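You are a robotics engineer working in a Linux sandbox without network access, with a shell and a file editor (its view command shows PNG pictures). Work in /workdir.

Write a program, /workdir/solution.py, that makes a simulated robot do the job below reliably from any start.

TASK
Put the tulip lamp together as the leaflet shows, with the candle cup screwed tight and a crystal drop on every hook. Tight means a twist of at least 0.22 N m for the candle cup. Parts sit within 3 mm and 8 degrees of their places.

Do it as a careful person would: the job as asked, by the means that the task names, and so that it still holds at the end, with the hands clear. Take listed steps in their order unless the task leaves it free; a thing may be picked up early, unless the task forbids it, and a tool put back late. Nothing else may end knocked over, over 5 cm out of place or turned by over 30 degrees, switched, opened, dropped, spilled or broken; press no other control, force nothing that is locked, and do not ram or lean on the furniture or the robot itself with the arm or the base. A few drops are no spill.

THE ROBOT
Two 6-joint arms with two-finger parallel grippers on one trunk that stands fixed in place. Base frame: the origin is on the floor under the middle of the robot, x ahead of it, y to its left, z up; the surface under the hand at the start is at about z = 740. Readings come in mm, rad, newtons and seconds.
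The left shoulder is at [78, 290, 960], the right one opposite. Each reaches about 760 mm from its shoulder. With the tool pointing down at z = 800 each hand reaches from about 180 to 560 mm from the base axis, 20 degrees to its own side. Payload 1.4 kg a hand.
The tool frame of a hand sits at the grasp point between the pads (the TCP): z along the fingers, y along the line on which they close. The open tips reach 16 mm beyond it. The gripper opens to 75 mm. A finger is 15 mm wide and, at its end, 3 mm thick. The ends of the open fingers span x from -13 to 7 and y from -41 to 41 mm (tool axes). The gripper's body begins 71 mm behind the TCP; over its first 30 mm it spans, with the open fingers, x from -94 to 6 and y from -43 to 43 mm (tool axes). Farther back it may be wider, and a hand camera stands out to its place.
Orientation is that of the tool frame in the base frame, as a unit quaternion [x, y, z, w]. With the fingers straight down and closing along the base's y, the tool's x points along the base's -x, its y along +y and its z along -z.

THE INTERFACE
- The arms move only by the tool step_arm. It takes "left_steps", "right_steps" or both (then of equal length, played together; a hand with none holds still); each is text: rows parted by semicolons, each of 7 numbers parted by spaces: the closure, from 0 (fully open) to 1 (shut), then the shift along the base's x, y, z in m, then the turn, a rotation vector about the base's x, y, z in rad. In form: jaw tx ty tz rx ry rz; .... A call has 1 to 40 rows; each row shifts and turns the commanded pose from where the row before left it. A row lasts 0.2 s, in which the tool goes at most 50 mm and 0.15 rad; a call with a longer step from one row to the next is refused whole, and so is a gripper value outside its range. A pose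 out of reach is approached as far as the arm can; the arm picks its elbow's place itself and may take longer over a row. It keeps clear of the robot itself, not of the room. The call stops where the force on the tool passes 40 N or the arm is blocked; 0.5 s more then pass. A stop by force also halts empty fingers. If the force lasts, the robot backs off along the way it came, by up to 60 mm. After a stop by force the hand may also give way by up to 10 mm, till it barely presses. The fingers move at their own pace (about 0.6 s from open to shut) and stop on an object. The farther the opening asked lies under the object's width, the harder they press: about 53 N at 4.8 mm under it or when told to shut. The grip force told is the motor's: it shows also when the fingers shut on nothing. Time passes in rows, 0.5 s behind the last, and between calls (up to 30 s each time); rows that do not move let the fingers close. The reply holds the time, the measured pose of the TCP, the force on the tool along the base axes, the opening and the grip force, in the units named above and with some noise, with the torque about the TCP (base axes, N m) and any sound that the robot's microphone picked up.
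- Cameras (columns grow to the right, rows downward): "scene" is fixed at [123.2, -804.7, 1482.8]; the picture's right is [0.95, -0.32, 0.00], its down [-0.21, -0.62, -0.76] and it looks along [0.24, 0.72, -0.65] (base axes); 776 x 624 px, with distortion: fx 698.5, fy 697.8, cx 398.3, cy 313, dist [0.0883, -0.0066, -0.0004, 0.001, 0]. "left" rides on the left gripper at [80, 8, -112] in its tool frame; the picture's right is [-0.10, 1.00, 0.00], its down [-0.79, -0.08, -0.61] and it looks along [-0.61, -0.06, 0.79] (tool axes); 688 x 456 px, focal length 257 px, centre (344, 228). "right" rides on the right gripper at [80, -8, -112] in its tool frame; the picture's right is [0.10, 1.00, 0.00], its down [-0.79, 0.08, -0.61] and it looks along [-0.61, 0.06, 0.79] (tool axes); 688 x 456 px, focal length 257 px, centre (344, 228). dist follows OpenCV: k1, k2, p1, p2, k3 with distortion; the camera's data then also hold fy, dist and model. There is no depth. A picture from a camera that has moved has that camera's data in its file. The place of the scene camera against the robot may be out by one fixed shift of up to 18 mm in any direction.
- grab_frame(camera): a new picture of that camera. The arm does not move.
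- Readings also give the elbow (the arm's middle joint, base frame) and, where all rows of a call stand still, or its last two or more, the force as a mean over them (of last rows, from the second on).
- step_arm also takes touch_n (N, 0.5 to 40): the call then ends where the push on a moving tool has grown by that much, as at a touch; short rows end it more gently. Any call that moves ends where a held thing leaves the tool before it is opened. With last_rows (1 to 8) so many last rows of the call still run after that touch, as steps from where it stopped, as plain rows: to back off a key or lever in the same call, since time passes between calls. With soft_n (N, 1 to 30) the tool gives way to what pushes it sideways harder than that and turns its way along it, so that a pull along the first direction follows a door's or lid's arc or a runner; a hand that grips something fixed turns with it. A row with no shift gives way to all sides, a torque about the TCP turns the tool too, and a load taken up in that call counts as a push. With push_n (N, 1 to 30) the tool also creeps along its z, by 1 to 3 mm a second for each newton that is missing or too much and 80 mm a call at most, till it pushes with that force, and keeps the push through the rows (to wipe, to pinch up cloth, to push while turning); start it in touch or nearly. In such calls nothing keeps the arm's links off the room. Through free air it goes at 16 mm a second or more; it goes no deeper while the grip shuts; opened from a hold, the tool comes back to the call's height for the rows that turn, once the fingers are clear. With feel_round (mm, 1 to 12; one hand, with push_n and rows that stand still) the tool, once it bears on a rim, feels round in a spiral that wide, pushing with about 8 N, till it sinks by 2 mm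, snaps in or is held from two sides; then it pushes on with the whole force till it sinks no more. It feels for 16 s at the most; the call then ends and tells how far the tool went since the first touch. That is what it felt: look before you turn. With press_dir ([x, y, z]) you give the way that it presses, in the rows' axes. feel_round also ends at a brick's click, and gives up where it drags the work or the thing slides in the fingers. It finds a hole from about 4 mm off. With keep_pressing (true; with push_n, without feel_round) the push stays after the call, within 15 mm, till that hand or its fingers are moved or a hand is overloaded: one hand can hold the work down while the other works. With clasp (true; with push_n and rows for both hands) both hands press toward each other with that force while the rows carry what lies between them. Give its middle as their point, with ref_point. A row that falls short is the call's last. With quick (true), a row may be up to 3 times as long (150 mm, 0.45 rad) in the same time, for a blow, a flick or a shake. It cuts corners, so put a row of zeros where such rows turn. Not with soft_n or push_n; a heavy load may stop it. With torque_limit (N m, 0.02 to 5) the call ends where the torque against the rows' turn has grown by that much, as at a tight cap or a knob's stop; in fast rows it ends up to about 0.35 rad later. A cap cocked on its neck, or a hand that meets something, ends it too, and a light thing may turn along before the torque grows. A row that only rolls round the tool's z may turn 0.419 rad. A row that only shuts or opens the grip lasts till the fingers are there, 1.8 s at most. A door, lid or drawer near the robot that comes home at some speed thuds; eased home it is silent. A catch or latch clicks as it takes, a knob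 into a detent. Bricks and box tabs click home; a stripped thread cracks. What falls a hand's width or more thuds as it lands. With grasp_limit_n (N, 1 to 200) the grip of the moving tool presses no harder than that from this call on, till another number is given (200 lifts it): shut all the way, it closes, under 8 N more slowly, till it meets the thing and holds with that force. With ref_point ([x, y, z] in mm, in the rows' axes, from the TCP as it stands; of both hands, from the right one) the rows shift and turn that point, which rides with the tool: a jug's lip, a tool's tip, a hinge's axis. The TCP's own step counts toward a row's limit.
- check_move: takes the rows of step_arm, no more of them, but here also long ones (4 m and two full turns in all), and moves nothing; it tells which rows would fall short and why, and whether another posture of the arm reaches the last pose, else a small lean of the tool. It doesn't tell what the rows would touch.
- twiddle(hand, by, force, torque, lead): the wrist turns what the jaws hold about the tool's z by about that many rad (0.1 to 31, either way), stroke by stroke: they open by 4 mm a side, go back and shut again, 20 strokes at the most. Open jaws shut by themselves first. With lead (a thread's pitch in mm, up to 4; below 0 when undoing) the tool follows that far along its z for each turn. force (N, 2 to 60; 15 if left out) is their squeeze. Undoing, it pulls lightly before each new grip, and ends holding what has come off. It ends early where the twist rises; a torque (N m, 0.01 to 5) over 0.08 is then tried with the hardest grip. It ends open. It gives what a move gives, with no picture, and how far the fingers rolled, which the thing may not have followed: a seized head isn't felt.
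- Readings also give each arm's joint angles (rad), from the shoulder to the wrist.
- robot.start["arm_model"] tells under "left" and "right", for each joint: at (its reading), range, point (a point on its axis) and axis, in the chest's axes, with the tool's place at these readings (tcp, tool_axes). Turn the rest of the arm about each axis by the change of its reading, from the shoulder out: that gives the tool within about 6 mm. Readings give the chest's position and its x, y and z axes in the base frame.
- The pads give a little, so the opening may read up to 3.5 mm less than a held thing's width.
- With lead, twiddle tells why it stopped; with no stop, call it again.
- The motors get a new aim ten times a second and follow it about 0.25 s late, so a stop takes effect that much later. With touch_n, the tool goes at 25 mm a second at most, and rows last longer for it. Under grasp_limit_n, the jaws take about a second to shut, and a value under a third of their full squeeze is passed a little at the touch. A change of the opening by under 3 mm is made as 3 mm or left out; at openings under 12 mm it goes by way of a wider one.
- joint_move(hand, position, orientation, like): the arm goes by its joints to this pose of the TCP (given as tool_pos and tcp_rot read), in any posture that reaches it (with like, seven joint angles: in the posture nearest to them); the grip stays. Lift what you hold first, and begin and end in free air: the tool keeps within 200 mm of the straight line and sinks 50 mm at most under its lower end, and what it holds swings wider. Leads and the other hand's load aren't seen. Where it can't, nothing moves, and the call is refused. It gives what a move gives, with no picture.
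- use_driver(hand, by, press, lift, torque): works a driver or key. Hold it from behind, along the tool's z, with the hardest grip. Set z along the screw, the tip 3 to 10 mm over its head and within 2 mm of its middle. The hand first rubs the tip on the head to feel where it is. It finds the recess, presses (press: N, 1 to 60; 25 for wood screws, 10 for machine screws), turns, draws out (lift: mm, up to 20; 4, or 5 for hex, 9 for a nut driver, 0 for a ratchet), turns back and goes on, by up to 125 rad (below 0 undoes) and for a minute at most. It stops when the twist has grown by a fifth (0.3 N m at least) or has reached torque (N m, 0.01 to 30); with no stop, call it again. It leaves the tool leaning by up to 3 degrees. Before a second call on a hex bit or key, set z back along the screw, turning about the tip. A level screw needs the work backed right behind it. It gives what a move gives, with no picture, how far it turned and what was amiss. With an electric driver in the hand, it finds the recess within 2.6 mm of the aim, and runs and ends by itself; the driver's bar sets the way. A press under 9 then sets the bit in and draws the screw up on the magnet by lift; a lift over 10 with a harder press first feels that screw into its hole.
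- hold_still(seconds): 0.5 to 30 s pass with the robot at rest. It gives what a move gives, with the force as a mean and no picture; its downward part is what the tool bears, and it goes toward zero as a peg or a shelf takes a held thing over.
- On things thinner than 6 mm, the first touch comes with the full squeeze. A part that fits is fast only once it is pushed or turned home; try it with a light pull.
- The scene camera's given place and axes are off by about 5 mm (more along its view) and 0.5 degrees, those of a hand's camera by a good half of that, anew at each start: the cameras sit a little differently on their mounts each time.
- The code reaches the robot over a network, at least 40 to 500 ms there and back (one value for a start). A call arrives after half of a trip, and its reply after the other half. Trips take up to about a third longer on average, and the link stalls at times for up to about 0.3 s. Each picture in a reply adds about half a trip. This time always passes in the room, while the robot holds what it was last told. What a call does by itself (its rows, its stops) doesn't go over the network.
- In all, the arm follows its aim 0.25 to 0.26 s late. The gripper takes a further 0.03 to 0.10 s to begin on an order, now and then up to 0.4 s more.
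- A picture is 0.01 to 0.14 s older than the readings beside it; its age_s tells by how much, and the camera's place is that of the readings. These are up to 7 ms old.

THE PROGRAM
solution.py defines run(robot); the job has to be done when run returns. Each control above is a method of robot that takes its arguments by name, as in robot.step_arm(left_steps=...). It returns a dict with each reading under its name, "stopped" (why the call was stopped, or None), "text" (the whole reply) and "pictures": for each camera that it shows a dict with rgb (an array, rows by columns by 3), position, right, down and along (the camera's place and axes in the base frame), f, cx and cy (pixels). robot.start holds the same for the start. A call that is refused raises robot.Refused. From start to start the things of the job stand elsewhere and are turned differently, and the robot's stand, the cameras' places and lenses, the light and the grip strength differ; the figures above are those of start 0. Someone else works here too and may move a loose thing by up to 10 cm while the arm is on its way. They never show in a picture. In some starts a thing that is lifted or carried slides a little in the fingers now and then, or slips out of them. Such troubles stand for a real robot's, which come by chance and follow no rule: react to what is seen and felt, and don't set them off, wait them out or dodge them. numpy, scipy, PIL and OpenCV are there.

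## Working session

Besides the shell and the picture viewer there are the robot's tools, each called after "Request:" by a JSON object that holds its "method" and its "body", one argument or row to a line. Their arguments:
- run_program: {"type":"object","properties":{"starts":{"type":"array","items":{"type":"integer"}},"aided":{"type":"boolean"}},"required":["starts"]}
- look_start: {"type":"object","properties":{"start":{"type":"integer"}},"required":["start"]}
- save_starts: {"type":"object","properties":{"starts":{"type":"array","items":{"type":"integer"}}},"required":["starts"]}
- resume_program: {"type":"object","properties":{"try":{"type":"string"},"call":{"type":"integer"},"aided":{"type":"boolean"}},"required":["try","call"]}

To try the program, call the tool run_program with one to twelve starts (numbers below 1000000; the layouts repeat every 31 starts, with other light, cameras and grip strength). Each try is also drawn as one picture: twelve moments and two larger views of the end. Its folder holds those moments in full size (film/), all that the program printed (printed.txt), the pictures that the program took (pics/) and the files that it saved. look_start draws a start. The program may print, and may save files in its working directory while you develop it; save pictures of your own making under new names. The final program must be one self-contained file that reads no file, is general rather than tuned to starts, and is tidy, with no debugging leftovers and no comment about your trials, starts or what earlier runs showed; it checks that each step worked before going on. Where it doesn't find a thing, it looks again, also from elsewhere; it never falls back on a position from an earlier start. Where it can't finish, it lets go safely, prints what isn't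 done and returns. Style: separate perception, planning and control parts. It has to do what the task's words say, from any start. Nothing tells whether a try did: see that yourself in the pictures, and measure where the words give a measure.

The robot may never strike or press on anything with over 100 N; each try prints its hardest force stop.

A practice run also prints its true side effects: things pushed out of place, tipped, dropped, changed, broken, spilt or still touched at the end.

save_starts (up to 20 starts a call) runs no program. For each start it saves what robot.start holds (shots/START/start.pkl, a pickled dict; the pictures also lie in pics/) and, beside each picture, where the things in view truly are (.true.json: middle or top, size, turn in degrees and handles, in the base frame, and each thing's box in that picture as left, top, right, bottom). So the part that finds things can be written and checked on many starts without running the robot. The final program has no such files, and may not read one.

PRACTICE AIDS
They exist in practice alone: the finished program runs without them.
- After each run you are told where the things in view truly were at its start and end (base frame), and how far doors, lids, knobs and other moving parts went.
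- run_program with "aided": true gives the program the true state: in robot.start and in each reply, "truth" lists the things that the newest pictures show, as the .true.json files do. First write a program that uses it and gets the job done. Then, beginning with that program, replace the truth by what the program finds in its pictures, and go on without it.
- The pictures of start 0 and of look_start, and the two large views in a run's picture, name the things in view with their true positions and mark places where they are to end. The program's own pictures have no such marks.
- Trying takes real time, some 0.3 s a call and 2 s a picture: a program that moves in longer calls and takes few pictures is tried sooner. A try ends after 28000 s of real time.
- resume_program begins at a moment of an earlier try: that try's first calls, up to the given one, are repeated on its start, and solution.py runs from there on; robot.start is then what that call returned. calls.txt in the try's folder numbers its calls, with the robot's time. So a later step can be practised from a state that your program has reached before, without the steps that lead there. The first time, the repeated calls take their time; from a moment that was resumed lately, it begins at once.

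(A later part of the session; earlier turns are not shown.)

```bash
cd /workdir && cat src/50_planning.py
```

```text
# ======================================================================
# Planning: room to move
# ======================================================================

AMPLE = 30.0                    # gaps wider than this are all the same
ARM_GUARD, TRUNK_GUARD = 36.0, 8.0      # what the robot itself keeps between its parts
RAISING = np.array([0, -1.0, 0.15, 0.6, 0, 0])      # a change of posture that lifts the hand


def gap(a, b, guard=0.0):
    """The gap between two solids, each a shape with its pose, less a guard."""
    (shape_a, T_a), (shape_b, T_b), ample = a, b, AMPLE + guard
    least = np.linalg.norm(apply(T_a, shape_a.middle) - apply(T_b, shape_b.middle)) - shape_a.size - shape_b.size
    if least < ample:
        a_in_b = inverse(T_b) @ T_a
        least = shape_b.distance(apply(a_in_b, shape_a.middle)[None], np.inf)[0] - shape_a.size
        if least < ample:
            least = min(shape_b.distance(apply(a_in_b, shape_a.cloud), ample).min(),
                        shape_a.distance(apply(inverse(a_in_b), shape_b.cloud), ample).min())
    return least - guard


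def height_over_table(solid):
    shape, T = solid
    return (shape.cloud @ T[2, :3]).min() + T[2, 3] - TABLE_Z


def load_of(hand):
    """What a hand holds, as a shape with its pose in the tool frame."""
    return hand.held and (hand.held.shape, hand.held.frame.local())


def arm_solids(hand, q, opening, load=None):
    """The fingers, palm, camera, wrist, forearm, upper arm and, if any, the load."""
    T = hand.tool_at(q)
    links = hand.kinematics.link_solids(hand.calibration.true_joints(q))[::-1]
    return ([(finger_shape(round(opening)), T), (PALM, T), (STALK, T)] + links
            + ([(load[0], T @ load[1])] if load else []))


def present_solids(hand):
    return arm_solids(hand, hand.q, hand.opening, load_of(hand))


class Clearance:
    """Measures how far one arm, with its load, keeps from everything else.

    The fingers may touch the things in `felt`, the load those in `met`; both may brush those in `grazed`.
    """

    def __init__(self, place, hand, opening, load=None, felt=(), met=(), grazed=(), absent=(), other_arm=()):
        self.hand, self.opening, self.load = hand, opening, load
        self.felt, self.met, self.grazed, self.other_arm = felt, met, grazed, list(other_arm)
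        self.things = {name: (body.shape, body.frame.world()) for name, body in place.things.items()
                       if name not in absent and all(body is not each.held for each in place.hands)}

    def gaps(self, q):
        for k, solid in enumerate(arm_solids(self.hand, q, self.opening, self.load)):
            for name in ["table", *self.things]:
                if name not in (self.felt if k == 0 else self.met if k == 6 else ()):
                    width = height_over_table(solid) if name == "table" else gap(solid, self.things[name])
                    if width < -2 or k not in (0, 6) or name not in self.grazed:
                        yield width
            yield from (gap(solid, other, ARM_GUARD) for other in self.other_arm)
            yield from (gap(solid, (part, np.eye(4)), TRUNK_GUARD) for part in TRUNK if k not in (4, 5))

    def __call__(self, q, needed=-np.inf):
        """The least gap at a posture; the search ends at one under `needed`."""
        least = AMPLE
        for width in self.gaps(q):
            least = min(least, width)
            if least < needed:
                break
        return least

    def least(self, postures, needed):
        least = AMPLE
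        for q in postures:
            least = least if least < needed else min(least, self(q, needed))
        return least


def joint_distance(a, b):
    return np.linalg.norm((b - a) * (1.3, 1.3, 1.0, 0.7, 0.6, 0.35))


def densified(corners, step=0.045):
    """The postures along straight pieces in joint space, without the first."""
    return [q for a, b in zip(corners, corners[1:]) for q in np.linspace(a, b, int(joint_distance(a, b) / step) + 2)[1:]]


def straight(start, end, step=8.0):
    """The poses along the straight way from one to another, without the first."""
    d = difference(start, end)
    count = int(max(np.linalg.norm(d[:3]), 100 * np.linalg.norm(d[3:])) / step) + 1
    return [blend(start, end, k / count) for k in range(1, count + 1)]


def detour(is_free, start, goal):
    """The corners of a way that is found by growing a random tree from either end, or None."""
    dice, trees = np.random.default_rng(0), [[[start]], [[goal]]]
    for count in range(70):
        target = (start + dice.uniform() * (goal - start) + dice.uniform(0, 0.6) * RAISING
                  + dice.normal(0, (0.3, 0.25, 0.3, 0.4, 0.4, 0.3)))
        for tree in trees[::1 if count % 2 else -1]:
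            branch = min(tree, key=lambda corners: joint_distance(corners[-1], target))
            tree.append(branch + list(takewhile(is_free, densified([branch[-1], target])))[-1:])
            target = tree[-1][-1]
        if joint_distance(trees[0][-1][-1], trees[1][-1][-1]) < 1e-6:
            corners = trees[0][-1] + trees[1][-1][-2::-1]
            for k in range(len(corners) - 2, 0, -1):
                if all(map(is_free, densified([corners[k - 1], corners[k + 1]]))):
                    del corners[k]
            return corners
    return None


def route(clearance, goal):
    """A free way from the present posture to another, or None. It may be as tight as its ends only near them."""
    start = clearance.hand.q
    ends = [(q, clearance(q) - 1.5) for q in (start, goal)]
    plain = [[]] + [vias for lift in (0.12, 0.25, 0.45) for vias in (
        [goal + lift * RAISING], [start + lift * RAISING], [start + lift * RAISING, goal + lift * RAISING])]

    def is_free(margin, q):
        needed = min(margin, *(room + 25 * joint_distance(q, end) for end, room in ends))
        return clearance.hand.kinematics.slack(q) > 0 and clearance(q, needed) >= needed
    for margin in (22, 12, 6):
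        for vias in plain:
            path = densified([start] + vias + [goal])
            if all(is_free(margin, q) for q in path[2::3] + path[0::3] + path[1::3]):
                return path
        corners = margin < 22 and detour(partial(is_free, margin), start, goal)
        if corners:
            return densified(corners)
    return None


def strain(hand, q):
    """How much a posture is to be avoided; infinite if it can't be had."""
    slack = hand.kinematics.slack(q)
    if slack < 0.06:
        return np.inf
    return 0.1 / slack + 0.6 * (q[4] - np.pi / 2) ** 2 + 0.08 * q[5] ** 2


def crowding(least_gap, needed=3.0):
    return np.inf if least_gap < needed else 8 / least_gap


def crampedness(room):
    return (np.maximum(130 - room, 0) / 45) ** 2


def cheapest(candidates, surcharge):
    """The best of some (cost, item) pairs, once a surcharge is added, which is worked out for promising ones only."""
    best_cost, best = np.inf, None
    for cost, item in sorted(candidates, key=lambda candidate: candidate[0]):
        if cost + 0.5 >= best_cost:
            break
        cost += surcharge(item)
        if cost < best_cost:
            best_cost, best = cost, item
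    return best_cost, best


# ======================================================================
# Planning: where to take hold and how to put down
# ======================================================================

# The tool's pose on an upright part, the fingers' opening before and at the grip, a cost,
# and by how much the closing fingers tip the part over toward the hand.
Hold = namedtuple("Hold", "tool opening width cost scoop", defaults=[np.eye(4)])
Pick = namedtuple("Pick", "hand hold tool")         # the tool's pose is in the part's frame
Way = namedtuple("Way", "cost start goal")          # two poses between which a part goes straight to its place
Errand = namedtuple("Errand", "name ways met")      # a part, the ways to its place, and what it may touch there
STANDOFF = 50.0
CUP_GRIP = 28.0                                     # the height at which the fingers hold the cup


def hold_on_axis(height, tilt, pad=(0, 0, 0), aside=0):
    """The tool pose that has this point between the pads on the part's axis."""
    return pose(UP * height, tool_axes(aside * DEG, tilt * DEG)) @ pose(-np.array(pad, float))


def pinch_on_rim(swing, side):
    """The tool pose that has the shade's flared lip between the pads, swung in the plane of that lip."""
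    flare = rotation([0, -SHADE_FLARE, 0]) @ np.diag([-1.0, 1, -1]) @ rotation(UP * side * 90 * DEG)
    return pose((-SHADE_LIP[0], 0, SHADE_LIP[1]), flare @ rotation([0, swing * DEG, 0])) @ pose((-swing / 20, 0, -9.5))


def holds_of(kind):
    if kind == "foot":
        return [Hold(hold_on_axis(122, tilt), 45, 7.8, abs(tilt - 25) / 60) for tilt in (0, 15, 30, 45, 60, 70)]
    if kind == "stem":
        return [Hold(hold_on_axis(56, tilt, (0, 0, 4)), 68, 37.5, abs(tilt - 40) / 50) for tilt in (15, 30, 40, 50, 60, 68)]
    if kind == "dish":
        return [Hold(hold_on_axis(6.5, tilt, (tilt / 14, 0, 12.5)), 48, 32, tilt / 60) for tilt in (0, 10, 20, 30, 40, 50)]
    if kind == "cup":
        return [Hold(hold_on_axis(CUP_GRIP, tilt, (0, 0, 7)), 75, 55, tilt / 30) for tilt in (0, 15, 30, 45, 55)]
    if kind == "candle":
        return [Hold(hold_on_axis(52, tilt, (0, 0, 4)), 48, 20, abs(tilt - 35) / 50) for tilt in (15, 25, 35, 45, 55, 65)]
    if kind == "drop":
        return [Hold(hold_on_axis(38, tilt, (0, 0, 7), aside), 30, 14.5, abs(tilt - 55) / 20 + abs(aside) / 25)
                for tilt in (34, 41, 48, 55) for aside in (0, 15, -15, 30, -30, 45, -45)]
    return [Hold(pinch_on_rim(swing, side), 26, 5, 0.5 * (swing / 30) ** 2) for swing in (0, 15, 30, 45, 58) for side in (1, -1)]


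def far_holds_of(kind):
    """Holds that don't suit the lamp, but are good for fetching a part nearer or for turning it."""
    if kind == "drop":
        return [Hold(hold_on_axis(38, tilt, (0, 0, 7), aside + 22.5), 30, 14.5, tilt / 60)
                for tilt in (0, 15, 30) for aside in (0, 45, 90, 135)]
    if kind == "dish":
        return [Hold(shifted(hold_on_axis(6.5, tilt, (2, 0, 11.5)), (-HOOK[1, 0] - 1, 0, 0)), 24, 2.4, 2 + tilt / 60)
                for tilt in (40, 48)]
    if kind == "shade":
        pinches = [(pinch_on_rim(0, side), -side * scoop * DEG) for side in (1, -1) for scoop in (14, 26, 38)]
        return [Hold(tool @ scoop, 30, 5, 2 + 3 * abs(angle), scoop) for tool, angle in pinches
                for scoop in [turned(np.eye(4), (angle, 0, 0), np.array([0, 0, 9.5]))]]
    return []


def fallen_holds_of(kind):
    """Holds for a part that has fallen over. Narrow, shallow ones let the hand lean sideways."""
    height, width, fits = {"stem": (56, 37.5, [(58, 6), (46, 11.5)]), "candle": (45, 20, [(36, 9.5), (27, 12)]),
                           "cup": (CUP_GRIP, 55, [(72, 7)]), "shade": (9, 44, [(64, 4)]),
                           "drop": (35, 14.5, [(27, 10.5), (21, 11.5)])}[kind]
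    tilts = {"cup": range(-150, 151, 15), "shade": (-150, -135, -120, -105, -90, -75, 120, 135, 150)}.get(
        kind, (-130, -120, -110, -100, -90, -80, -70, -60, -40, 50, 58, 66, 74, 82, 90, 98, 106, 114, 122, 132))
    asides = (22.5, -22.5, 67.5, -67.5) if kind == "drop" else (0,)
    holds = [Hold(hold_on_axis(height, tilt, (0, 0, depth), aside), opening, width, 12 / (opening - width))
             for (opening, depth), tilt, aside in product(fits, tilts, asides)]
    return holds + [Hold(pinch_on_rim(swing, side), 26, 5, 0.5 * (swing / 30) ** 2)
                    for swing in (0, 20, 40, 58, -25) for side in (1, -1) if kind == "shade"]


def backed_off(tool, distance=STANDOFF):
    return shifted(tool, -distance * tool[:3, 2])


def drawn_back(hand, tool, distance=STANDOFF):
    """The tool backed off, and tilted outward if the arm is too short for that."""
    tool = backed_off(tool, distance)
    axis = unit(np.cross(tool[:3, 3] - hand.base(), UP))
    for tilt in np.linspace(0, distance / 150, 6):
        tilted = turned(tool, tilt * axis, tool[:3, 3])
        if hand.kinematics.slack(hand.posture_for(tilted)) > 0.05:
            return tilted
    return tool


def drawn_in(hand, tool):
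    """The tool moved toward the arm's base, if the arm is too short for it as it is."""
    nearer = [shifted(tool, distance * unit((hand.base() - tool[:3, 3]) * (1, 1, 0))) for distance in range(0, 41, 4)]
    return next((T for T in nearer if hand.kinematics.slack(hand.posture_for(T)) > 0.02), tool)


def on_cup(T, hold, turn):
    return upright(T[0, 3], T[1, 3], turn, T[2, 3]) @ hold.tool


def longest_run(flags):
    """The indices of the longest unbroken stretch of true flags that lie on a circle."""
    best, run = [], []
    for k in list(range(len(flags))) * 2:
        run = (run + [k])[-len(flags):] if flags[k] else []
        best = max(best, run, key=len)
    return best


def share_hidden(eye, points, solids):
    return np.any([shape.hides(apply(inverse(T), eye), apply(inverse(T), points)) for shape, T in solids], axis=0).mean()


def spaced(spots, costs, count, spacing=40.0):
    """The cheapest places that keep a distance from each other, as (cost, place) pairs."""
    kept = []
    for k in np.argsort(costs):
        if len(kept) < count and all(np.linalg.norm(spots[k] - other) > spacing for _, other in kept):
            kept.append((costs[k], spots[k]))
    return kept


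class Planner:
    """Chooses holds, places and viewpoints."""

    def __init__(self, place):
        self.place = place

    # ---- errands

    @staticmethod
    def lowered(name, goal, rise, met=(), turns=range(0, 360, 10)):
        goals = [goal @ upright(0, 0, turn * DEG, 0) for turn in turns]
        return Errand(name, [Way(0, shifted(each, rise * UP), each) for each in goals], met)

    def onto_table(self, name, spot):
        return self.lowered(name, upright(*spot[:2]), 30)

    def onto_lamp(self, name):
        goal = self.place.pose("foot") @ pose(SEATS[name] * UP)
        return self.lowered(name, goal, TOPS[name] + 18 - SEATS[name], self.place.family("foot"))

    @staticmethod
    def onto_hook(name, hooks):
        attitudes = [((twist / 9) ** 2 + tip / 8, rotation([0, tip * DEG, 0]) @ rotation(UP * (turn + twist) * DEG))
                     for turn in (0, 180) for twist in (0, -5, 5, -14, 14) for tip in (0, 7, 14)]
        return Errand(name, [Way(cost, at_hook(hook, attitude, HOOK[2] + (22, 1)), at_hook(hook, attitude))
                             for hook in hooks for cost, attitude in attitudes], ["dish"])

    def putting_down(self, name, hands, lying):
        """Errands, with their costs, that put a part where one of these hands reaches it well."""
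        place, kind = self.place, kind_of(name)
        spots, room, reaches = self.free_spots(name)
        reach = np.min([reaches[place.hands.index(hand)] for hand in hands], axis=0)
        spots = spaced(spots, np.abs(reach - 410) / 60 + crampedness(room), 10)
        if kind == "drop":
            errands = [(abs(turn) / 30, self.lowered(name, place.pose("rack") @ hole, 30, ["rack"], (turn, turn + 180)))
                       for hole in place.free_holes(name) for turn in (0, 20, -20, 40, -40, 65, -65, 90)]
        else:
            errands = [(cost, self.onto_table(name, spot)) for cost, spot in spots]
        return errands + [(cost + 3, self.lowered(name, upright(*spot[:2], turn * DEG) @ resting(kind, tilt), 30))
                          for tilt in FALLEN.get(kind, [])[:lying] for cost, spot in spots[:4] for turn in range(0, 360, 45)]

    def aside(self, hand):
        """The handiest errand that rids a hand of what it holds, or None."""
        return cheapest(self.putting_down(hand.held.name, [hand], True),
                        lambda errand: self.put(errand, hand, hand.held.frame.local(), hand.hold.opening)[0])[1]

    def fetching(self, name, making_way_for=None):
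        """The errand that brings a part to where it is best taken anew for the lamp, or None."""
        fallen, holds = rest_tilt(name, self.place.pose(name)) > 0, self.holds_for(name, far=True)

        def surcharge(errand):
            cost, later = self.pick(errand, holds)[0], self.supposing(name, errand.ways[0].goal)
            if cost == np.inf or making_way_for and not later.can_lift(making_way_for):
                return np.inf
            return max(cost + min(later.pick_to_fit(name)[0], 30 if fallen else np.inf) - 9, 0)
        return cheapest(self.putting_down(name, self.place.hands, fallen), surcharge)[1]

    def clearing(self, name):
        """The errand that takes away a loose part which keeps the hands from this one, or None."""
        loose_parts = [other for other in SEATS if other != name and self.place.things[other].frame.parent is None]
        errands = (self.fetching(other, name) for other in loose_parts if self.without([other]).can_lift(name))
        return next(filter(None, errands), None)

    def rise_to_clear(self, name):
        """How far to lift a part so that it is free of the table, the rack or the lamp."""
        T = self.place.pose(name)
        offset = (T - self.place.pose("foot"))[:3, 3]
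        if name in TOPS and np.hypot(*offset[:2]) < 25:
            return max(TOPS[name] + 18 - offset[2], 1)
        wanted = 47 if lean(T) > 1 else 32
        return np.clip(wanted + 5 - height_over_table((self.place.things[name].shape, T)), 1, wanted)

    def way_out(self, name):
        """The poses through which a held part gets free of the hook, or of whatever else it is at."""
        place, T = self.place, self.place.pose(name)
        if kind_of(name) == "drop":
            hook = place.hook(place.hook_near(T))
            eye = apply(inverse(hook) @ T, EYE_HEIGHT * UP)[::2]
            if np.linalg.norm(eye - HOOK[1]) < 20:
                along = [HOOK[1]] * bool(eye[0] < HOOK[1, 0] + 3) + [HOOK[2] + (2, 1)]
                points = along if place.is_threaded(name) else [(HOOK[2, 0] + 12, eye[1])]
                return [at_hook(hook, (inverse(hook) @ T)[:3, :3], point) for point in points + [HOOK[2] + (22, 1)]]
        return [shifted(T, self.rise_to_clear(name) * UP)]

    # ---- taking and putting

    def holds_for(self, name, far=False):
        kind = kind_of(name)
        return fallen_holds_of(kind) if rest_tilt(name, self.place.pose(name)) else holds_of(kind) + far_holds_of(kind) * far

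    def pick(self, errand, holds=None):
        """The best way to take a part for an errand, with its cost."""
        place, name, T = self.place, errand.name, self.place.pose(errand.name)
        candidates, later, grazed = [], {}, ["table"] + ["rack"] * (rest_tilt(name, T) > 0)
        for hand, hold in product(place.hands, holds or self.holds_for(name)):
            step = 180 if kind_of(name) == "drop" else 60 if hold.width < 3 else 10
            for turn in range(0, 360, step):
                tool = upright(0, 0, turn * DEG, 0) @ hold.tool
                candidates.append((strain(hand, hand.posture_for(T @ tool)) + hold.cost, Pick(hand, hold, tool)))

        def surcharge(pick):
            hand, hold, tool = pick.hand, pick.hold, T @ pick.tool
            if later.get((hand, id(hold))) == np.inf:
                return np.inf
            clearance = Clearance(place, hand, hold.opening, felt=[name], grazed=grazed)
            postures = [hand.posture_for(each) for each in (tool, drawn_back(hand, tool, 25), drawn_back(hand, tool))]
            if min(hand.kinematics.slack(q) for q in postures + [hand.posture_for(shifted(tool, 30 * UP))]) < 0.03:
                return np.inf
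            cost = crowding(clearance.least(postures, 3))
            if cost < np.inf and errand.ways and (hand, id(hold)) not in later:
                later[hand, id(hold)] = self.put(errand, hand, hold.scoop @ inverse(hold.tool), hold.opening)[0] - 0.3
            return cost + later.get((hand, id(hold)), 0)
        return cheapest(candidates, surcharge)

    def put(self, errand, hand, grip, opening):
        """The best way for a part that has the pose `grip` in the hand, with its cost."""
        load, back = (self.place.things[errand.name].shape, grip), inverse(grip)
        clearance = Clearance(self.place, hand, opening, load, met=errand.met, grazed=["table"], absent=[errand.name])

        def postures(way):
            return [hand.posture_for(T @ back) for T in (way.goal, way.start)]
        ahead = [way for way in errand.ways if (way.goal - way.start)[:3, 3] @ (way.goal @ back)[:3, 2] > 0
                 and strain(hand, hand.posture_for(way.goal @ back)) < np.inf]
        return cheapest([(way.cost + max(strain(hand, q) for q in postures(way)), way) for way in ahead],
                        lambda way: crowding(clearance.least(postures(way), 2), 2))

    def turning(self, wanted):
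        """A hand and hold that turn the cup clockwise, with the turn to begin at and the longest stroke."""
        T, step = self.place.pose("cup"), 10 * DEG
        candidates = []
        for hand, hold in product(self.place.hands, holds_of("cup")):
            postures = [hand.posture_for(on_cup(T, hold, k * step)) for k in range(36)]
            run = longest_run([strain(hand, q) < 2.2 for q in postures])
            if len(run) > 3:
                candidates.append((hold.cost + max(wanted / step / len(run), 1), (hand, hold, postures, run)))

        def surcharge(candidate):
            hand, hold, postures, run = candidate
            clearance = Clearance(self.place, hand, hold.opening, felt=["cup"])
            before, run[:] = len(run), longest_run([k in run and clearance(postures[k], 6) >= 6 for k in range(36)])
            return max(wanted / step / len(run), 1) - max(wanted / step / before, 1) if len(run) > 3 else np.inf
        best = cheapest(candidates, surcharge)[1]
        if best is None:
            return None
        hand, hold, _, run = best
        stroke = min(wanted, (len(run) - 1) * step)
        return hand, hold, run[0] * step + ((len(run) - 1) * step + stroke) / 2, stroke

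    def without(self, names):
        """A planner for the workplace as it would be without these things."""
        place = self.place.imagined()
        for name in names:
            del place.things[name]
        return Planner(place)

    def bare(self):
        return self.without(self.place.carried_by("dish"))

    def can_lift(self, name):
        return self.pick(Errand(name, [], ()), self.holds_for(name, far=True))[1] is not None

    def pick_to_fit(self, name):
        """The best way to take a part for the lamp, with its cost, were the lamp turned to suit."""
        if kind_of(name) != "drop":
            return self.pick(self.onto_lamp(name))
        return self.bare().pick(self.onto_hook(name, [self.place.hook(0, turn * DEG) for turn in range(0, 360, 20)]))

    def next_drop(self):
        """Of the drops that don't hang yet, the nearest one that can be taken, else the nearest, with the cost."""
        names = sorted(self.place.unhung(), key=lambda name: self.place.pose(name)[0, 3])
        costs = ((name, self.pick_to_fit(name)[0]) for name in names)
        return next((each for each in costs if each[1] < np.inf), (names[0], np.inf))

    def turn_for(self, name):
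        """How far to turn the lamp clockwise, so that a free hook suits the way in which a drop can be taken."""
        place, pick, bare, step = self.place, self.pick_to_fit(name)[1], self.bare(), 10 * DEG
        costs = np.array([bare.put(self.onto_hook(name, [place.hook(0, k * step)]), pick.hand, inverse(pick.hold.tool),
                                   pick.hold.opening)[0] for k in range(36)])
        ease = np.maximum(costs.min() + 1.0 - costs, 0) ** 0.5
        gains = [sum(ease[(6 * number - k) % 36] for number in place.free_hooks()) for k in range(36)]
        return 0.0 if gains[0] > 0.4 else (2 + np.argmax((gains - np.arange(36) / 30)[2:])) * step

    def viewpoint(self, hand, points, beside, keep_off=(), across=None, slope=0.0):
        """A posture from which a hand's camera sees these points well: looking down by `slope`, across a line of sight."""
        place, target = self.place, np.mean(points, axis=0)
        mount = hand.calibration.mount.local()
        clearance = Clearance(place, hand, hand.opening, load_of(hand), other_arm=beside + list(keep_off))
        screens = list(clearance.things.values()) + beside + TRUNK_SCREENS
        eyes = [target + distance * (np.cos(rise) * level(azimuth) + np.sin(rise) * UP) for distance in (170, 220, 290)
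                for rise in slope + np.array([8, 22, 40]) * DEG for azimuth in np.arange(0, 360, 15) * DEG]
        tools = [pose(eye, tool_axes(heading(target - eye) + aside * DEG, tilt * DEG)) @ pose(-mount[:3, 3])
                 for eye in eyes if np.hypot(*(eye - hand.base())[:2]) < 520
                 for aside, tilt in product((-32, 0, 32), (10, 30, 50, 70))]

        def cost_of(tool):
            camera = tool @ mount
            local = apply(inverse(camera), points)
            slopes = np.abs(local[:, :2]) / np.maximum(local[:, 2:], 1)
            if (slopes > (1.1, 0.75)).any():
                return np.inf
            sight = target - camera[:3, 3]
            alike = 0 if across is None else (unit(sight * (1, 1, 0)) @ unit(across * (1, 1, 0))) ** 2
            return np.linalg.norm(sight) / 100 + 3 * alike + 1.5 * (unit(sight)[2] + 1.5 * slope) ** 2 + 0.5 * slopes.max()
        options = [(cost_of(tool), tool) for tool in tools]
        options = [(cost, hand.posture_for(tool)) for cost, tool in options if cost < np.inf]
        candidates = [(cost + strain(hand, q), q) for cost, q in options] + [(cost_of(hand.tool()) - 0.6, hand.q)]

        def surcharge(q):
            tool = hand.tool_at(q)
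            eye, own = apply(tool, mount[:3, 3]), [(finger_shape(round(hand.opening), 3), tool), (PALM, tool)]
            flanks = np.vstack([points + width * unit(np.cross(target - eye, UP)) for width in (-32, 32)])
            hidden = share_hidden(eye, points + 22 * unit(eye - points), screens + own)
            return np.inf if hidden > 0.7 else 5 * hidden + 4 * share_hidden(eye, flanks, own) + crowding(clearance(q, 14), 14)
        return cheapest([each for each in candidates if each[0] < np.inf], surcharge)[1]

    # ---- places on the table

    def free_spots(self, name):
        """Places on the table with room for a thing, the room that each has, and how far it is from each arm."""
        place, grid = self.place, Grid((260, -420), (620, 421), 15.0)
        cloud = place.things[name].shape.cloud
        radius, room = np.hypot(*cloud[:, :2].T).max(), np.full(len(grid.points), 150.0)
        for other, body in place.things.items():
            if other not in place.family(name) and all(body is not hand.held for hand in place.hands):
                local = inverse(body.frame.world())
                for z in (5, 35, 110):
                    room = np.minimum(room, body.shape.distance(apply(local, grid.points + z * UP), 150))
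        good = (room > radius + 8) & (place.table.margin(grid.points) > min(radius, 60) + 12)
        spots = grid.points[good]
        return spots, room[good], np.array([np.hypot(*(spots - hand.base())[:, :2].T) for hand in place.hands])

    def supposing(self, name, T):
        """A planner for the workplace as it would be with a thing resting there."""
        place = self.place.imagined()
        place.attach(name, None, T, loose(0, 0))
        return Planner(place)

    def lamp_spot(self):
        """Where to build: within one hand's reach from above and the other's from the side, with room."""
        spots, room, reaches = self.free_spots("foot")
        near, far = np.sort(reaches, axis=0)
        to_rack = reaches[np.argmin([np.linalg.norm(hand.base() - self.place.pose("rack")[:3, 3]) for hand in self.place.hands])]
        costs = (np.maximum(near - 385, 0) / 50 + np.maximum(near - 480, 0) / 10 + np.maximum(300 - near, 0) / 40
                 + np.maximum(far - 540, 0) / 50 + np.maximum(450 - to_rack, 0) / 15 + crampedness(room))

        def surcharge(spot):
            moving = self.pick(self.onto_table("foot", spot))[0]
            return np.inf if moving == np.inf else self.supposing("foot", upright(*spot[:2])).hindrance()
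        return cheapest(spaced(spots, costs, 10), surcharge)[1]

    def hindrance(self):
        """Build the lamp in thought, and add up the costs of the steps that aren't easy."""
        place, total = self.place, 0.0
        for name in ("stem", "dish", "cup", "candle", "shade"):
            total += np.clip(self.pick_to_fit(name)[0] - 4, 0, 6)
            place.attach(name, place.things["foot"].frame, pose(SEATS[name] * UP), loose(0, 0))
            if name == "cup":
                total += 20 * (self.turning(210 * DEG) is None)
                total += np.clip(self.next_drop()[1] - 6, 0, 12)
        return total
```

View /workdir/view/m.png

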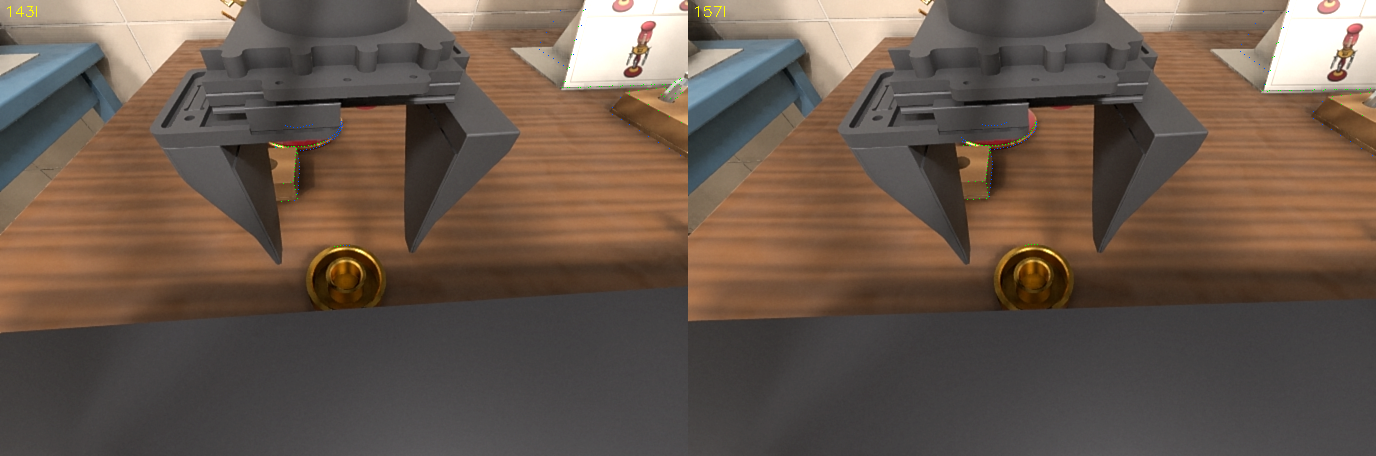

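```bash
cd /workdir && cat src/40_world.py; grep -n -B2 -A12 "TRUNK" src/27_robot.py
```

```text
# ======================================================================
# Perception: the state of the workplace
# ======================================================================

def standing(shift, turn=0.0):
    """The spread of a thing that stands on the table."""
    return (shift, shift, 0, 0, 0, turn)


def lying(shift):
    """The spread of a thing that lies on the table, in axes that stand under it."""
    return (shift, shift, 1.5, 0.06, 0.06, 0.2)


def loose(shift, turn):
    return (shift,) * 3 + (turn,) * 3


def best_supported(fits):
    """The best of some (pose, support) pairs."""
    return max(fits, key=lambda fit: fit[1].weight(), default=(None, Support(0, 0)))


def convincing(name, T, support):
    """Whether a thing that was searched for is really there. The many edges of a drop often meet others by chance."""
    if kind_of(name) == "drop":
        return support.found > 0.45 * support.total + 15
    return support.found >= 15 and support.share() > (0.4 if rest_tilt(name, T) else 0.33)


def at_hook(hook, attitude, eye=HOOK[1] - (0, EYE_PLAY)):
    """The pose of a drop whose eye is at this (r, z) in a hook's frame."""
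    return hook @ pose((eye[0], 0, eye[1]), attitude) @ pose(-EYE_HEIGHT * UP)


def frozen(item):
    """A copy of a body or view that no fit moves."""
    item = copy(item)
    item.frame = Frame(item.frame.world())
    if isinstance(item, View):
        item.screens = [frozen(screen) for screen in item.screens]
    else:
        item.fitted = False
    return item


class Workplace:
    """Keeps one consistent estimate of the arms, the cameras and the things."""

    LANDMARKS = ("foot", "dish", "stem", "cup", "shade", "candle")
    DRIFT = 0.03                # the share of its prior spread that each unknown regains per look

    def __init__(self, robot):
        self.robot = robot
        self.hands = [Hand(name, robot.start) for name in HANDS]
        self.scene_camera = Frame(camera_pose(robot.start["pictures"]["scene"]), loose(12, 0.012))
        self.belief = Belief()
        self.things = {}
        self.table = None

    def other(self, hand):
        return self.hands[1 - self.hands.index(hand)]

    def pose(self, name):
        return self.things[name].frame.world()

    def carried_by(self, name):
        """The names of the things that rest on this one."""
        return [body.name for body in self.things.values() if body.frame.parent is self.things[name].frame]

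    def family(self, name):
        """The names of a thing and of all that it bears."""
        names = [name]
        for each in names:
            names += self.carried_by(each) if each in self.things else []
        return names

    def holder(self, name):
        return next((hand for hand in self.hands if hand.held and hand.held.name == name), None)

    def hook(self, number, turn=0.0):
        """A hook's pose, which lies on the dish's axis with x along the hook."""
        return self.pose("dish") @ upright(0, 0, number * 60 * DEG + turn, 0)

    def hook_near(self, drop):
        return round(heading(apply(inverse(self.pose("dish")) @ drop, EYE_HEIGHT * UP)) / DEG / 60) % 6

    def is_threaded(self, name):
        """Whether a hook passes through a drop's eye."""
        T = self.pose(name)
        r, side, z = apply(inverse(self.hook(self.hook_near(T))) @ T, EYE_HEIGHT * UP)
        return r < HOOK[2, 0] - 2 and np.hypot(side, z - np.interp(r, *HOOK.T)) < EYE_PLAY + 1

    def unhung(self):
        return [name for name in self.things if kind_of(name) == "drop" and name not in self.carried_by("dish")]

    def free_hooks(self, but_for=None):
        return sorted(set(range(6)) - {self.hook_near(self.pose(name)) for name in self.carried_by("dish") if name != but_for})

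    def free_holes(self, but_for=None):
        taken = [self.things[name].frame.local()[:3, 3] for name in self.carried_by("rack") if name != but_for]
        return [pose(hole) for hole in RACK_HOLES if all(np.linalg.norm(each - hole) > 20 for each in taken)]

    def imagined(self):
        """A copy in which things can be moved about at will."""
        place, frames = copy(self), {body.frame: copy(body.frame) for body in self.things.values()}
        for frame in frames.values():
            frame.parent = frames.get(frame.parent, frame.parent)
        place.things = {name: Body(name, body.shape, frames[body.frame]) for name, body in self.things.items()}
        return place

    # ---- what rests on what

    def stand(self, name, T, doubt=25.0):
        """Enter a thing as standing or lying on the table about there."""
        if rest_tilt(name, T):
            self.attach(name, None, T, lying(doubt), pose(apply(T, SHAPES[kind_of(name)].middle)))
        else:
            spread = standing(doubt, 0.2 if name in ("dish", "rack", "leaflet", "block", "foot") else 0)
            self.attach(name, None, upright(T[0, 3], T[1, 3], heading(T[:, 0])), spread)

    def attach(self, name, parent, local, spread, axes=None):
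        body = self.things.setdefault(name, Body(name, SHAPES[kind_of(name)], Frame(local)))
        body.frame.seat(local, spread, parent, axes)

    def hang(self, name, number, turn):
        """Enter a drop as hanging on a hook."""
        local = at_hook(upright(0, 0, number * 60 * DEG, 0), rotation(UP * turn))
        self.attach(name, self.things["dish"].frame, local, (2, 2, 2, 0.05, 0.05, 0.2))

    def loosen(self, name, spread, axes=None):
        """Allow for a thing having shifted on what carries it."""
        frame = self.things[name].frame
        frame.seat(frame.local(), spread, frame.parent, axes)

    def unsettle(self):
        """Allow for held things sliding in the fingers, and for fallen ones rolling."""
        for name, body in self.things.items():
            if self.holder(name):
                swings = (0.008,) * 3 if kind_of(name) == "drop" else (0.015, 0.04, 0.015)
                self.loosen(name, (1.5, 0.4, 1.5) + swings, np.eye(4))
            elif body.frame.parent is None and rest_tilt(name, self.pose(name)):
                self.stand(name, self.pose(name), 4.0)

    # ---- pictures

    def view(self, hand=None, picture=None):
        """A picture from a hand's camera, or from the scene camera, with what may hide things in it."""
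        camera = hand.name if hand else "scene"
        picture = picture or self.robot.grab_frame(camera=camera)["pictures"][camera]
        view = View(picture, hand.calibration.camera_frame(hand.frame.parent) if hand else self.scene_camera)
        view.screens = [Body("trunk", shape, Frame(T), fitted=False) for shape, T in TRUNK_SCREENS]
        for each in self.hands:
            view.screens += each.screens() + ([] if each is hand else each.link_screens())
        return view

    def _commit(self, fit):
        lasting = [self.scene_camera.unknowns] + [body.frame.unknowns for body in self.things.values()]
        fit.commit(lasting + [unknowns for hand in self.hands for unknowns in hand.calibration.lasting()])
        self.belief.covariance += self.DRIFT ** 2 * np.eye(len(self.belief.covariance))

    def gauge_camera(self, hand, view):
        """Learn how a hand's camera sits on its mount from the edges of the fingers."""
        view = copy(view)
        view.screens = []
        fingers = Body(hand.name, finger_borders(hand.opening), Frame(np.eye(4), loose(0.2, 0), view.frame.parent))
        self._commit(Fit([view], [fingers], self.belief).run((10, 6, 3, 2)))

    def refine(self, views, reaches=(9, 5, 3, 2)):
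        """Fit everything to these views, but for things that aren't where they should be.

        Returns the support of each thing together with what it bears, and that of the hooks.
        """
        bodies = [copy(body) for body in self.things.values()]
        fit = Fit(views, bodies, self.belief).run(reaches)
        own, hooks = {body.name: fit.support(body) for body in bodies}, fit.hook_support()

        def whole(name):
            return Support(*np.sum([own[each] for each in self.family(name)], axis=0))
        astray = [each for name in own if whole(name).doubtful() for each in self.family(name)]
        if astray:
            fit.undo()
            for body in bodies:
                body.fitted = body.name not in astray
            fit = Fit(views, bodies, self.belief).run(reaches)
            own.update({body.name: fit.support(body) for body in bodies if body.fitted})
        self._commit(fit)
        return dict({name: whole(name) for name in own}, hooks=hooks)

    def best_pose(self, name, poses, spread, views, axes=None, by_hooks=False):
        """Of the fits of a thing and what it bears that begin at these poses, the pose and support of the best."""
        views = [frozen(view) for view in views]
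        others = [frozen(body) for body in self.things.values() if body.name not in self.family(name)]
        results = []
        for T in poses:
            frame = Frame(T, spread, axes=axes)
            bodies = [Body(name, SHAPES[kind_of(name)], frame)] + [
                Body(each, self.things[each].shape, Frame(inverse(self.pose(name)) @ self.pose(each), parent=frame))
                for each in self.family(name)[1:]]
            fit = Fit(views, bodies + others).run((14, 7, 3, 2))
            results.append((frame.world(), fit.hook_support() if by_hooks else fit.support(*bodies)))
        return best_supported(results)

    def best_turn(self, name, T, views):
        """The pose near this one, of the dish or of the lamp, at which the hooks show best, and their support."""
        poses = [T @ upright(0, 0, turn * DEG, 0) for turn in range(-25, 30, 10)]
        return self.best_pose(name, poses, standing(3, 0.1), views, by_hooks=True)

    # ---- finding things on the table

    def find(self, name, views, near, tilt, z=TABLE_Z):
        """The likeliest pose of a thing that rests at this tilt, anywhere or near a place, with its support."""
        kind = kind_of(name)
        grid = (Grid((170, -660), (1060, 660), 6.0 if tilt else 8.0, z) if near is None
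                else Grid(near[:2] - 130, near[:2] + 130, 4.0, z))
        others = [body for body in self.things.values() if body.name not in self.family(name)]
        poses = [seen.pose for seen in find_on_table(views, kind, grid, self.table, others, 12, tilt)]
        if tilt and poses:
            spins = [upright(0, 0, spin * DEG, 0) for spin in ((0, 45, 90, 135) if kind == "drop" else (0,))]
            tries = [T @ upright(0, 0, turn, 0) @ resting(kind, tilt) @ spin for T in poses[:2] for turn in (0, np.pi) for spin in spins]
            return self.best_pose(name, tries, lying(25), views, poses[0])
        if name in self.things and name in ("foot", "rack"):
            old, period = heading(self.pose(name)[:, 0]), LOOKS[name].period
            poses = [upright(*T[:2, 3], old + (wrap(heading(T[:, 0]) - old, period) if period else 0)) for T in poses]
        if kind in ("leaflet", "block"):
            return self.best_pose(name, [T @ upright(0, 0, turn, 0) for T in poses[:4] for turn in (0, -0.13, 0.13)],
                                  standing(25, 0.2), views)
        return self.best_pose(name, poses[:2], standing(25, 0.2), views)

    def search(self, name, views, near=None, tilts=(0,), rival=Support(0, 0)):
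        """Look for a thing that rests on the table at one of these tilts, and enter it if it shows better than a rival."""
        levels = [TABLE_Z] + [TABLE_Z + RACK_HEIGHT] * (kind_of(name) == "drop")
        T, support = best_supported(self.find(name, views, near, tilt, z) for tilt in tilts for z in levels)
        if not convincing(name, T, support) or support.share() < rival.share() + 0.08:
            return False
        self.stand(name, self.best_turn(name, T, views)[0] if "dish" in self.family(name) else T, 8.0)
        return True

    def seats(self, name):
        """The poses, on each thing that can bear it, in which a part may be."""
        if kind_of(name) != "drop":
            turn = heading((inverse(self.pose("foot")) @ self.pose(name))[:, 0])
            return {"foot": [upright(0, 0, turn, z) for z in np.arange(SEATS[name], ENTRIES[name], 7)]} if name in SEATS else {}
        holes = [hole @ rotated for hole in self.free_holes(name) for rotated in
                 [upright(0, 0, spin * DEG, 0) for spin in (0, 45, 90, 135)]
                 + [pose(R=rotation(0.22 * level(k * np.pi / 2))) for k in range(4)]]
        return {"rack": holes, "dish": [at_hook(upright(0, 0, k * 60 * DEG, 0), np.eye(3)) for k in self.free_hooks(name)]}

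    def relocate(self, name, views, near=None):
        """Look for a thing wherever it may have got to, and enter it where it shows best."""
        rival = Support(0, 0)
        for parent, poses in self.seats(name).items():
            T, support = self.best_pose(name, [self.pose(parent) @ each for each in poses], (2, 2, 3, 0.1, 0.1, 0.3), views)
            if support.sure() and convincing(name, T, support) and support.weight() > rival.weight():
                self.attach(name, self.things[parent].frame, inverse(self.pose(parent)) @ T, loose(1.5, 0.03))
                rival = support
        return self.search(name, views, near, [0] * (name in LOOKS) + FALLEN.get(kind_of(name), []), rival) or rival.sure()

    def strays(self, support, wanted=None):
        """The things on the table that are missing from their places, or that bear a wanted thing which isn't seen well."""
        return [name for name, body in self.things.items() if body.frame.parent is None
                and (support[name].doubtful() or wanted in self.family(name) and not support[wanted].sure())]

    def search_turn(self, views, before):
        """If the lamp's hooks show badly, look for a turn at which they do far better, and enter it."""
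        if "dish" not in self.family("foot") or before.total < 50 or before.share() > 0.45:
            return False
        T, support = self.best_turn("foot", self.pose("foot"), views)
        if support.found < 25 or support.share() < before.share() + 0.3:
            return False
        self.stand("foot", T, 2.0)
        return True

    def search_in_hand(self, hand, views, before):
        """Look for a held thing that may have slid or swung in the fingers."""
        name, tool = hand.held.name, hand.tool()
        slips = [(0, 0, sink) for sink in range(0, 36, 7)] + [(0, 0.2, 2), (0, -0.2, 2), (0.13, 0, 0), (-0.13, 0, 0)]
        poses = [shifted(turned(self.pose(name), tool[:3, :3] @ (roll, swing, 0), tool[:3, 3]), -sink * UP)
                 for roll, swing, sink in slips]
        T, support = self.best_pose(name, poses, (4, 0.6, 4, 0.08, 0.15, 0.04), views, tool)
        if not support.sure() or support.share() < before.share() + 0.1:
            return False
        self.attach(name, hand.frame, inverse(tool) @ T, loose(1.0, 0.02))
        return True

    def _align(self, views):
        """Move the cameras till the sightings of each landmark fall on one place."""
        grid, matches = Grid((170, -660), (900, 660), 8.0), []
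        for kind in self.LANDMARKS:
            sightings = find_on_table(views, kind, grid, self.table, self.things.values(), 45)
            if len(sightings) >= 2:
                self.stand(kind, sightings[0].pose)
                middle = np.tile(SHAPES[kind].middle * UP, (2, 1))
                matches += [Match(view, self.things[kind], middle, np.eye(2), view.project(apply(T, middle))[0],
                                  np.full(2, 0.15 * score ** 2)) for view, T, score in sightings]
        fit = Fit(views, list(self.things.values()), self.belief)
        fit.matches = matches
        for scale in (20, 12, 8, 5, 3, 2, 2):
            fit.step(scale)
        return fit.run((7, 4, 2))

    def survey(self, views):
        """Find the things, and how the arms and cameras are off, from views all over the table."""
        self.things, self.table = {}, TableTop(views)
        aligned = self._align(views)
        self.things, self.table = {}, TableTop(views)
        for kind in LOOKS:
            self.search(kind, views)
        self.enter_drops()
        self._commit(Fit(views, list(self.things.values()), self.belief, aligned).run((5, 3, 2)))

    def enter_drops(self):
        if "rack" in self.things:
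            for k, hole in enumerate(RACK_HOLES):
                self.attach(f"drop {k + 1}", self.things["rack"].frame, pose(hole), (0.7, 0.7, 0, 0.02, 0.02, 0.05))
46-PALM = Shape(box((-94, -48, -101), (8, 48, -70)), box((-76, -33, -200), (-10, 33, -101)))
47-STALK = Shape(box((-10, -14, -126), (80, 14, -110)), box((66, -23, -134), (100, 23, -100)))
48:TRUNK = [Shape(box((-150, -430, 805), (170, 430, 850)), spacing=25.0),
49-         Shape(box((-110, -90, 850), (20, 90, 1600)), spacing=40.0),
50-         Shape(box((10, 250, 850), (110, 350, 990)), spacing=25.0),
51-         Shape(box((10, -350, 850), (110, -250, 990)), spacing=25.0)]
52:TRUNK_SCREENS = [(shape, pose((8, 0, 6))) for shape in TRUNK]  # what it may hide from a camera, with a margin
53-
54-
55-class Kinematics:
56-    """One arm as its readings describe it: a swivel, three parallel hinges, a yaw and a roll."""
57-
58-    def __init__(self, model, chest):
59-        self.range = np.array(model["range"])[JOINTS]
60-        self.rest = np.array(model["at"])[JOINTS]
61-        self.points = np.array(model["point"])[JOINTS] + chest
62-        self.axes = unit(np.array(model["axis"])[JOINTS])
63-        self.tool = pose(np.array(model["tcp"]) + chest, nearest_rotation(np.transpose(model["tool_axes"])))
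64-        self.start_tool = self.tool
```

```bash
cd /workdir && grep -n "fit shade" runs/041_start154/log.txt | head -3; N=$(grep "fit shade" runs/041_start154/log.txt | head -1 | awk '{print $1}'); awk -v n=$N '$1+0>=n' runs/041_start154/log.txt | grep -v -e nudge | sed "s/ | \(stem\|cup\|candle\)\[ *-\?[01]\.[0-9] .*//; s/| drop . eye r5[678].*//; s/ bias.*F\[/ F[/" | head -70 | cut -c1-210
```

```text
589: 473  1136s  229c fit shade
 473  1136s  229c  look LR fo:68/1379 sh:39/170 di:69/871 cu:69/344 dr4:87/169 dr6:80/155 ho:73/84
 473  1136s  229c fit shade
 473  1136s  229c  bring shade
 473  1136s  229c   make_handy shade
 473  1136s  229c   pick_up shade
 473  1136s  230c    approach shade Pick(right,tilt50,az68) [..1]
 474  1139s  230c     jaws R (26,) -> 26.4
 475  1145s  230c     follow R miss[-0.1  1.1 -0.3] q[  2   6 -16  18   2   0] F[-3  0  0] 
 476  1145s  230c     look R sh:80/205
 477  1148s  230c     follow R miss[-0.4  0.5 -1.3] q[ 1  3 -5  7  3 -3] F[-2  0  0] 
 478  1148s  230c     look R sh:82/209
 479  1151s  230c     follow R miss[ -3.8   0.4 -15.6] q[  1  28 -15  28  -1  -5] F[-7  0  1] 
 479  1151s  230c     trim R 13.44
 480  1153s  230c    jaws R (0, 200) -> 0.5
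 481  1155s  230c    follow R miss[ 5.5  1.  15.7] q[  0  -7 -23 -19  -2   0] F[ 4  0 -1] 
 482  1155s  230c    look R sh:76/184 | shade[ 345.1 -218.4   13.8] lean6.3 TRUE c[ 348. -218.] z2.0 t7 ft0
 483  1158s  230c    follow R miss[ 1.5  0.1 -1.8] q[  0  11 -13  -1   2  -1] F[-2 -1 -1] 
 484  1158s  230c     search block False 
 484  1158s  230c    look R sh:74/185 bl:4/10 | shade[ 341.9 -218.9   40.8] lean7.2 TRUE c[ 344. -219.] z34.0 t7 ft0
 484  1158s  230c   park L [..14]
 485  1162s  230c    follow L miss[-2.3 -2.5  0.8] q[  4 -11   6   5  -3   2] F[ 0 -1  0] 
 486  1168s  230c   follow R miss[ 0.5 -0.4  1.7] q[-3  2 -7  4 -7  1] F[ 0 -1 -2] 
 486  1168s  230c   watch R [..4] Way0.0
 487  1174s  233c    follow L miss[-2.1 -4.2 -5. ] q[ 20 -11  24 -17   6  21] F[1 0 0] 
 487  1174s  233c  enter shade R -0.87
 489  1174s  233c    search_in_hand INHAND shade False 0.36
 489  1174s  233c   look LR fo:68/1335 sh:36/327 di:72/953 cu:61/212 dr1:74/159 dr4:72/190 dr5:77/229 ho:62/68 | shade[ -4.2  -3.  254.6] lean3.5 TRUE c[-5. -3.] z251.0 t6 ft0
 490  1178s  233c REPLY step_arm stopped in row 6 (right hand): the held thing left the tool; the commanded pose is now the measured one | right joints allow a turn about the tool's z of: [0.175, -3.84] heard: 
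 491  1179s  233c    !! follow the shade slipped out
 491  1179s  233c   !! enter the shade slipped out
 491  1179s  233c  !! fit the shade slipped out
 491  1179s  233c PRINT Trouble: the shade slipped out
 491  1179s  233c recover shade
 491  1179s  233c  back_out
 492  1181s  233c   jaws L (48,) -> 48.0
 493  1182s  233c   jaws R (26,) -> 25.9
 494  1185s  233c   follow R miss[-0.8 -2.8 -4.6] q[ -4 -10  25   1  -1   4] F[-1  0 -1] 
 494  1185s  233c  seek shade
 495  1192s  235c   follow L miss[-0.4 -2.4 -0.4] q[ 3  5 -4  5 -7  5] F[0 1 0] 
 496  1197s  235c   follow R miss[-1.9 -1.4 -4.6] q[ 2  5  8 -2  3  2] F[-1 -1  1] 
 499  1197s  237c    search shade False 
 499  1197s  237c   relocate shade False [ 369.  181. 1003.]
 499  1197s  237c   views_from [..4]
 499  1197s  237c    park R
 500  1205s  237c     follow R miss[-5.4  2.7  0.2] q[  1 -14  12  12  -1   2] F[0 0 0] 
 501  1208s  237c    follow L miss[-0.7  2.4 -2.6] q[-9  3  5 -1 -8 -7] F[0 0 1] 
 503  1211s  237c    follow L miss[-2.4 -1.  -2.1] q[-2 -8 16 -4 -7  3] F[ 1 -1  1] 
 505  1215s  238c    follow L miss[ 0.1 -1.7 -0.7] q[ 6  3  0  2 -2  3] F[ 0 -2  0] 
 506  1215s  238c    park L
 507  1219s  238c    follow R miss[ 0.3  0.3 -1.5] q[-1  2  3 -4 -2  0] F[-2  0 -2] 
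 509  1222s  238c    follow R miss[-2.7 -1.3 -1.5] q[-2 -8 16 -5  3 -1] F[0 0 0] 
 511  1226s  238c    follow R miss[-2.8  1.5 -2.2] q[  2 -10  19  -5  -1   6] F[0 0 0] 
 513  1229s  238c    follow R miss[-0.4  0.2 -0.1] q[ 3  0  1  2  3 -1] F[-1  0 -1] 
 515  1229s  243c    search shade False 
 515  1229s  243c   relocate shade False [ 369.  181. 1003.]
 515  1229s  243c   views_from [..4]
 515  1229s  243c    park R
 516  1239s  243c    follow L miss[-0.2  2.  -0.8] q[ -6   7 -10  11  -7  -4] F[1 0 0] 
 518  1242s  243c    follow L miss[-3.4  1.3 -3.2] q[ -7 -13  30 -17  -2  -7] F[1 0 0] 
 519  1242s  243c    park L
 520  1246s  243c     follow L miss[-0.1 -3.4 -4.3] q[ 12  -2  19 -11  -2   8] F[1 0 0] 
 521  1249s  243c    follow R miss[-0.4 -1.2 -0.1] q[-4  0 -1  4 -4 -2] F[ 1  0 -1] 
 523  1253s  243c    follow R miss[-0.4  0.4 -1.3] q[ 0  0  4 -1 -4  0] F[ 3 -1  2] 
 525  1256s  244c    follow R miss[ 1.5 -0.3  0.5] q[ 2  6 -9  3  3  0] F[-1  1 -2] 
 527  1260s  244c    follow R miss[-1.5  0.1 -0.4] q[ 1 -5  6 -1  0  3] F[0 0 0] 
 529  1260s  247c    search shade False 
 529  1260s  247c   relocate shade False [ 369.  181. 1003.]
 529  1260s  247c   !! seek the shade is nowhere to be seen
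 529  1260s  247c  !! recover the shade is nowhere to be seen
 529  1260s  247c PRINT Trouble: the shade is nowhere to be seen
```

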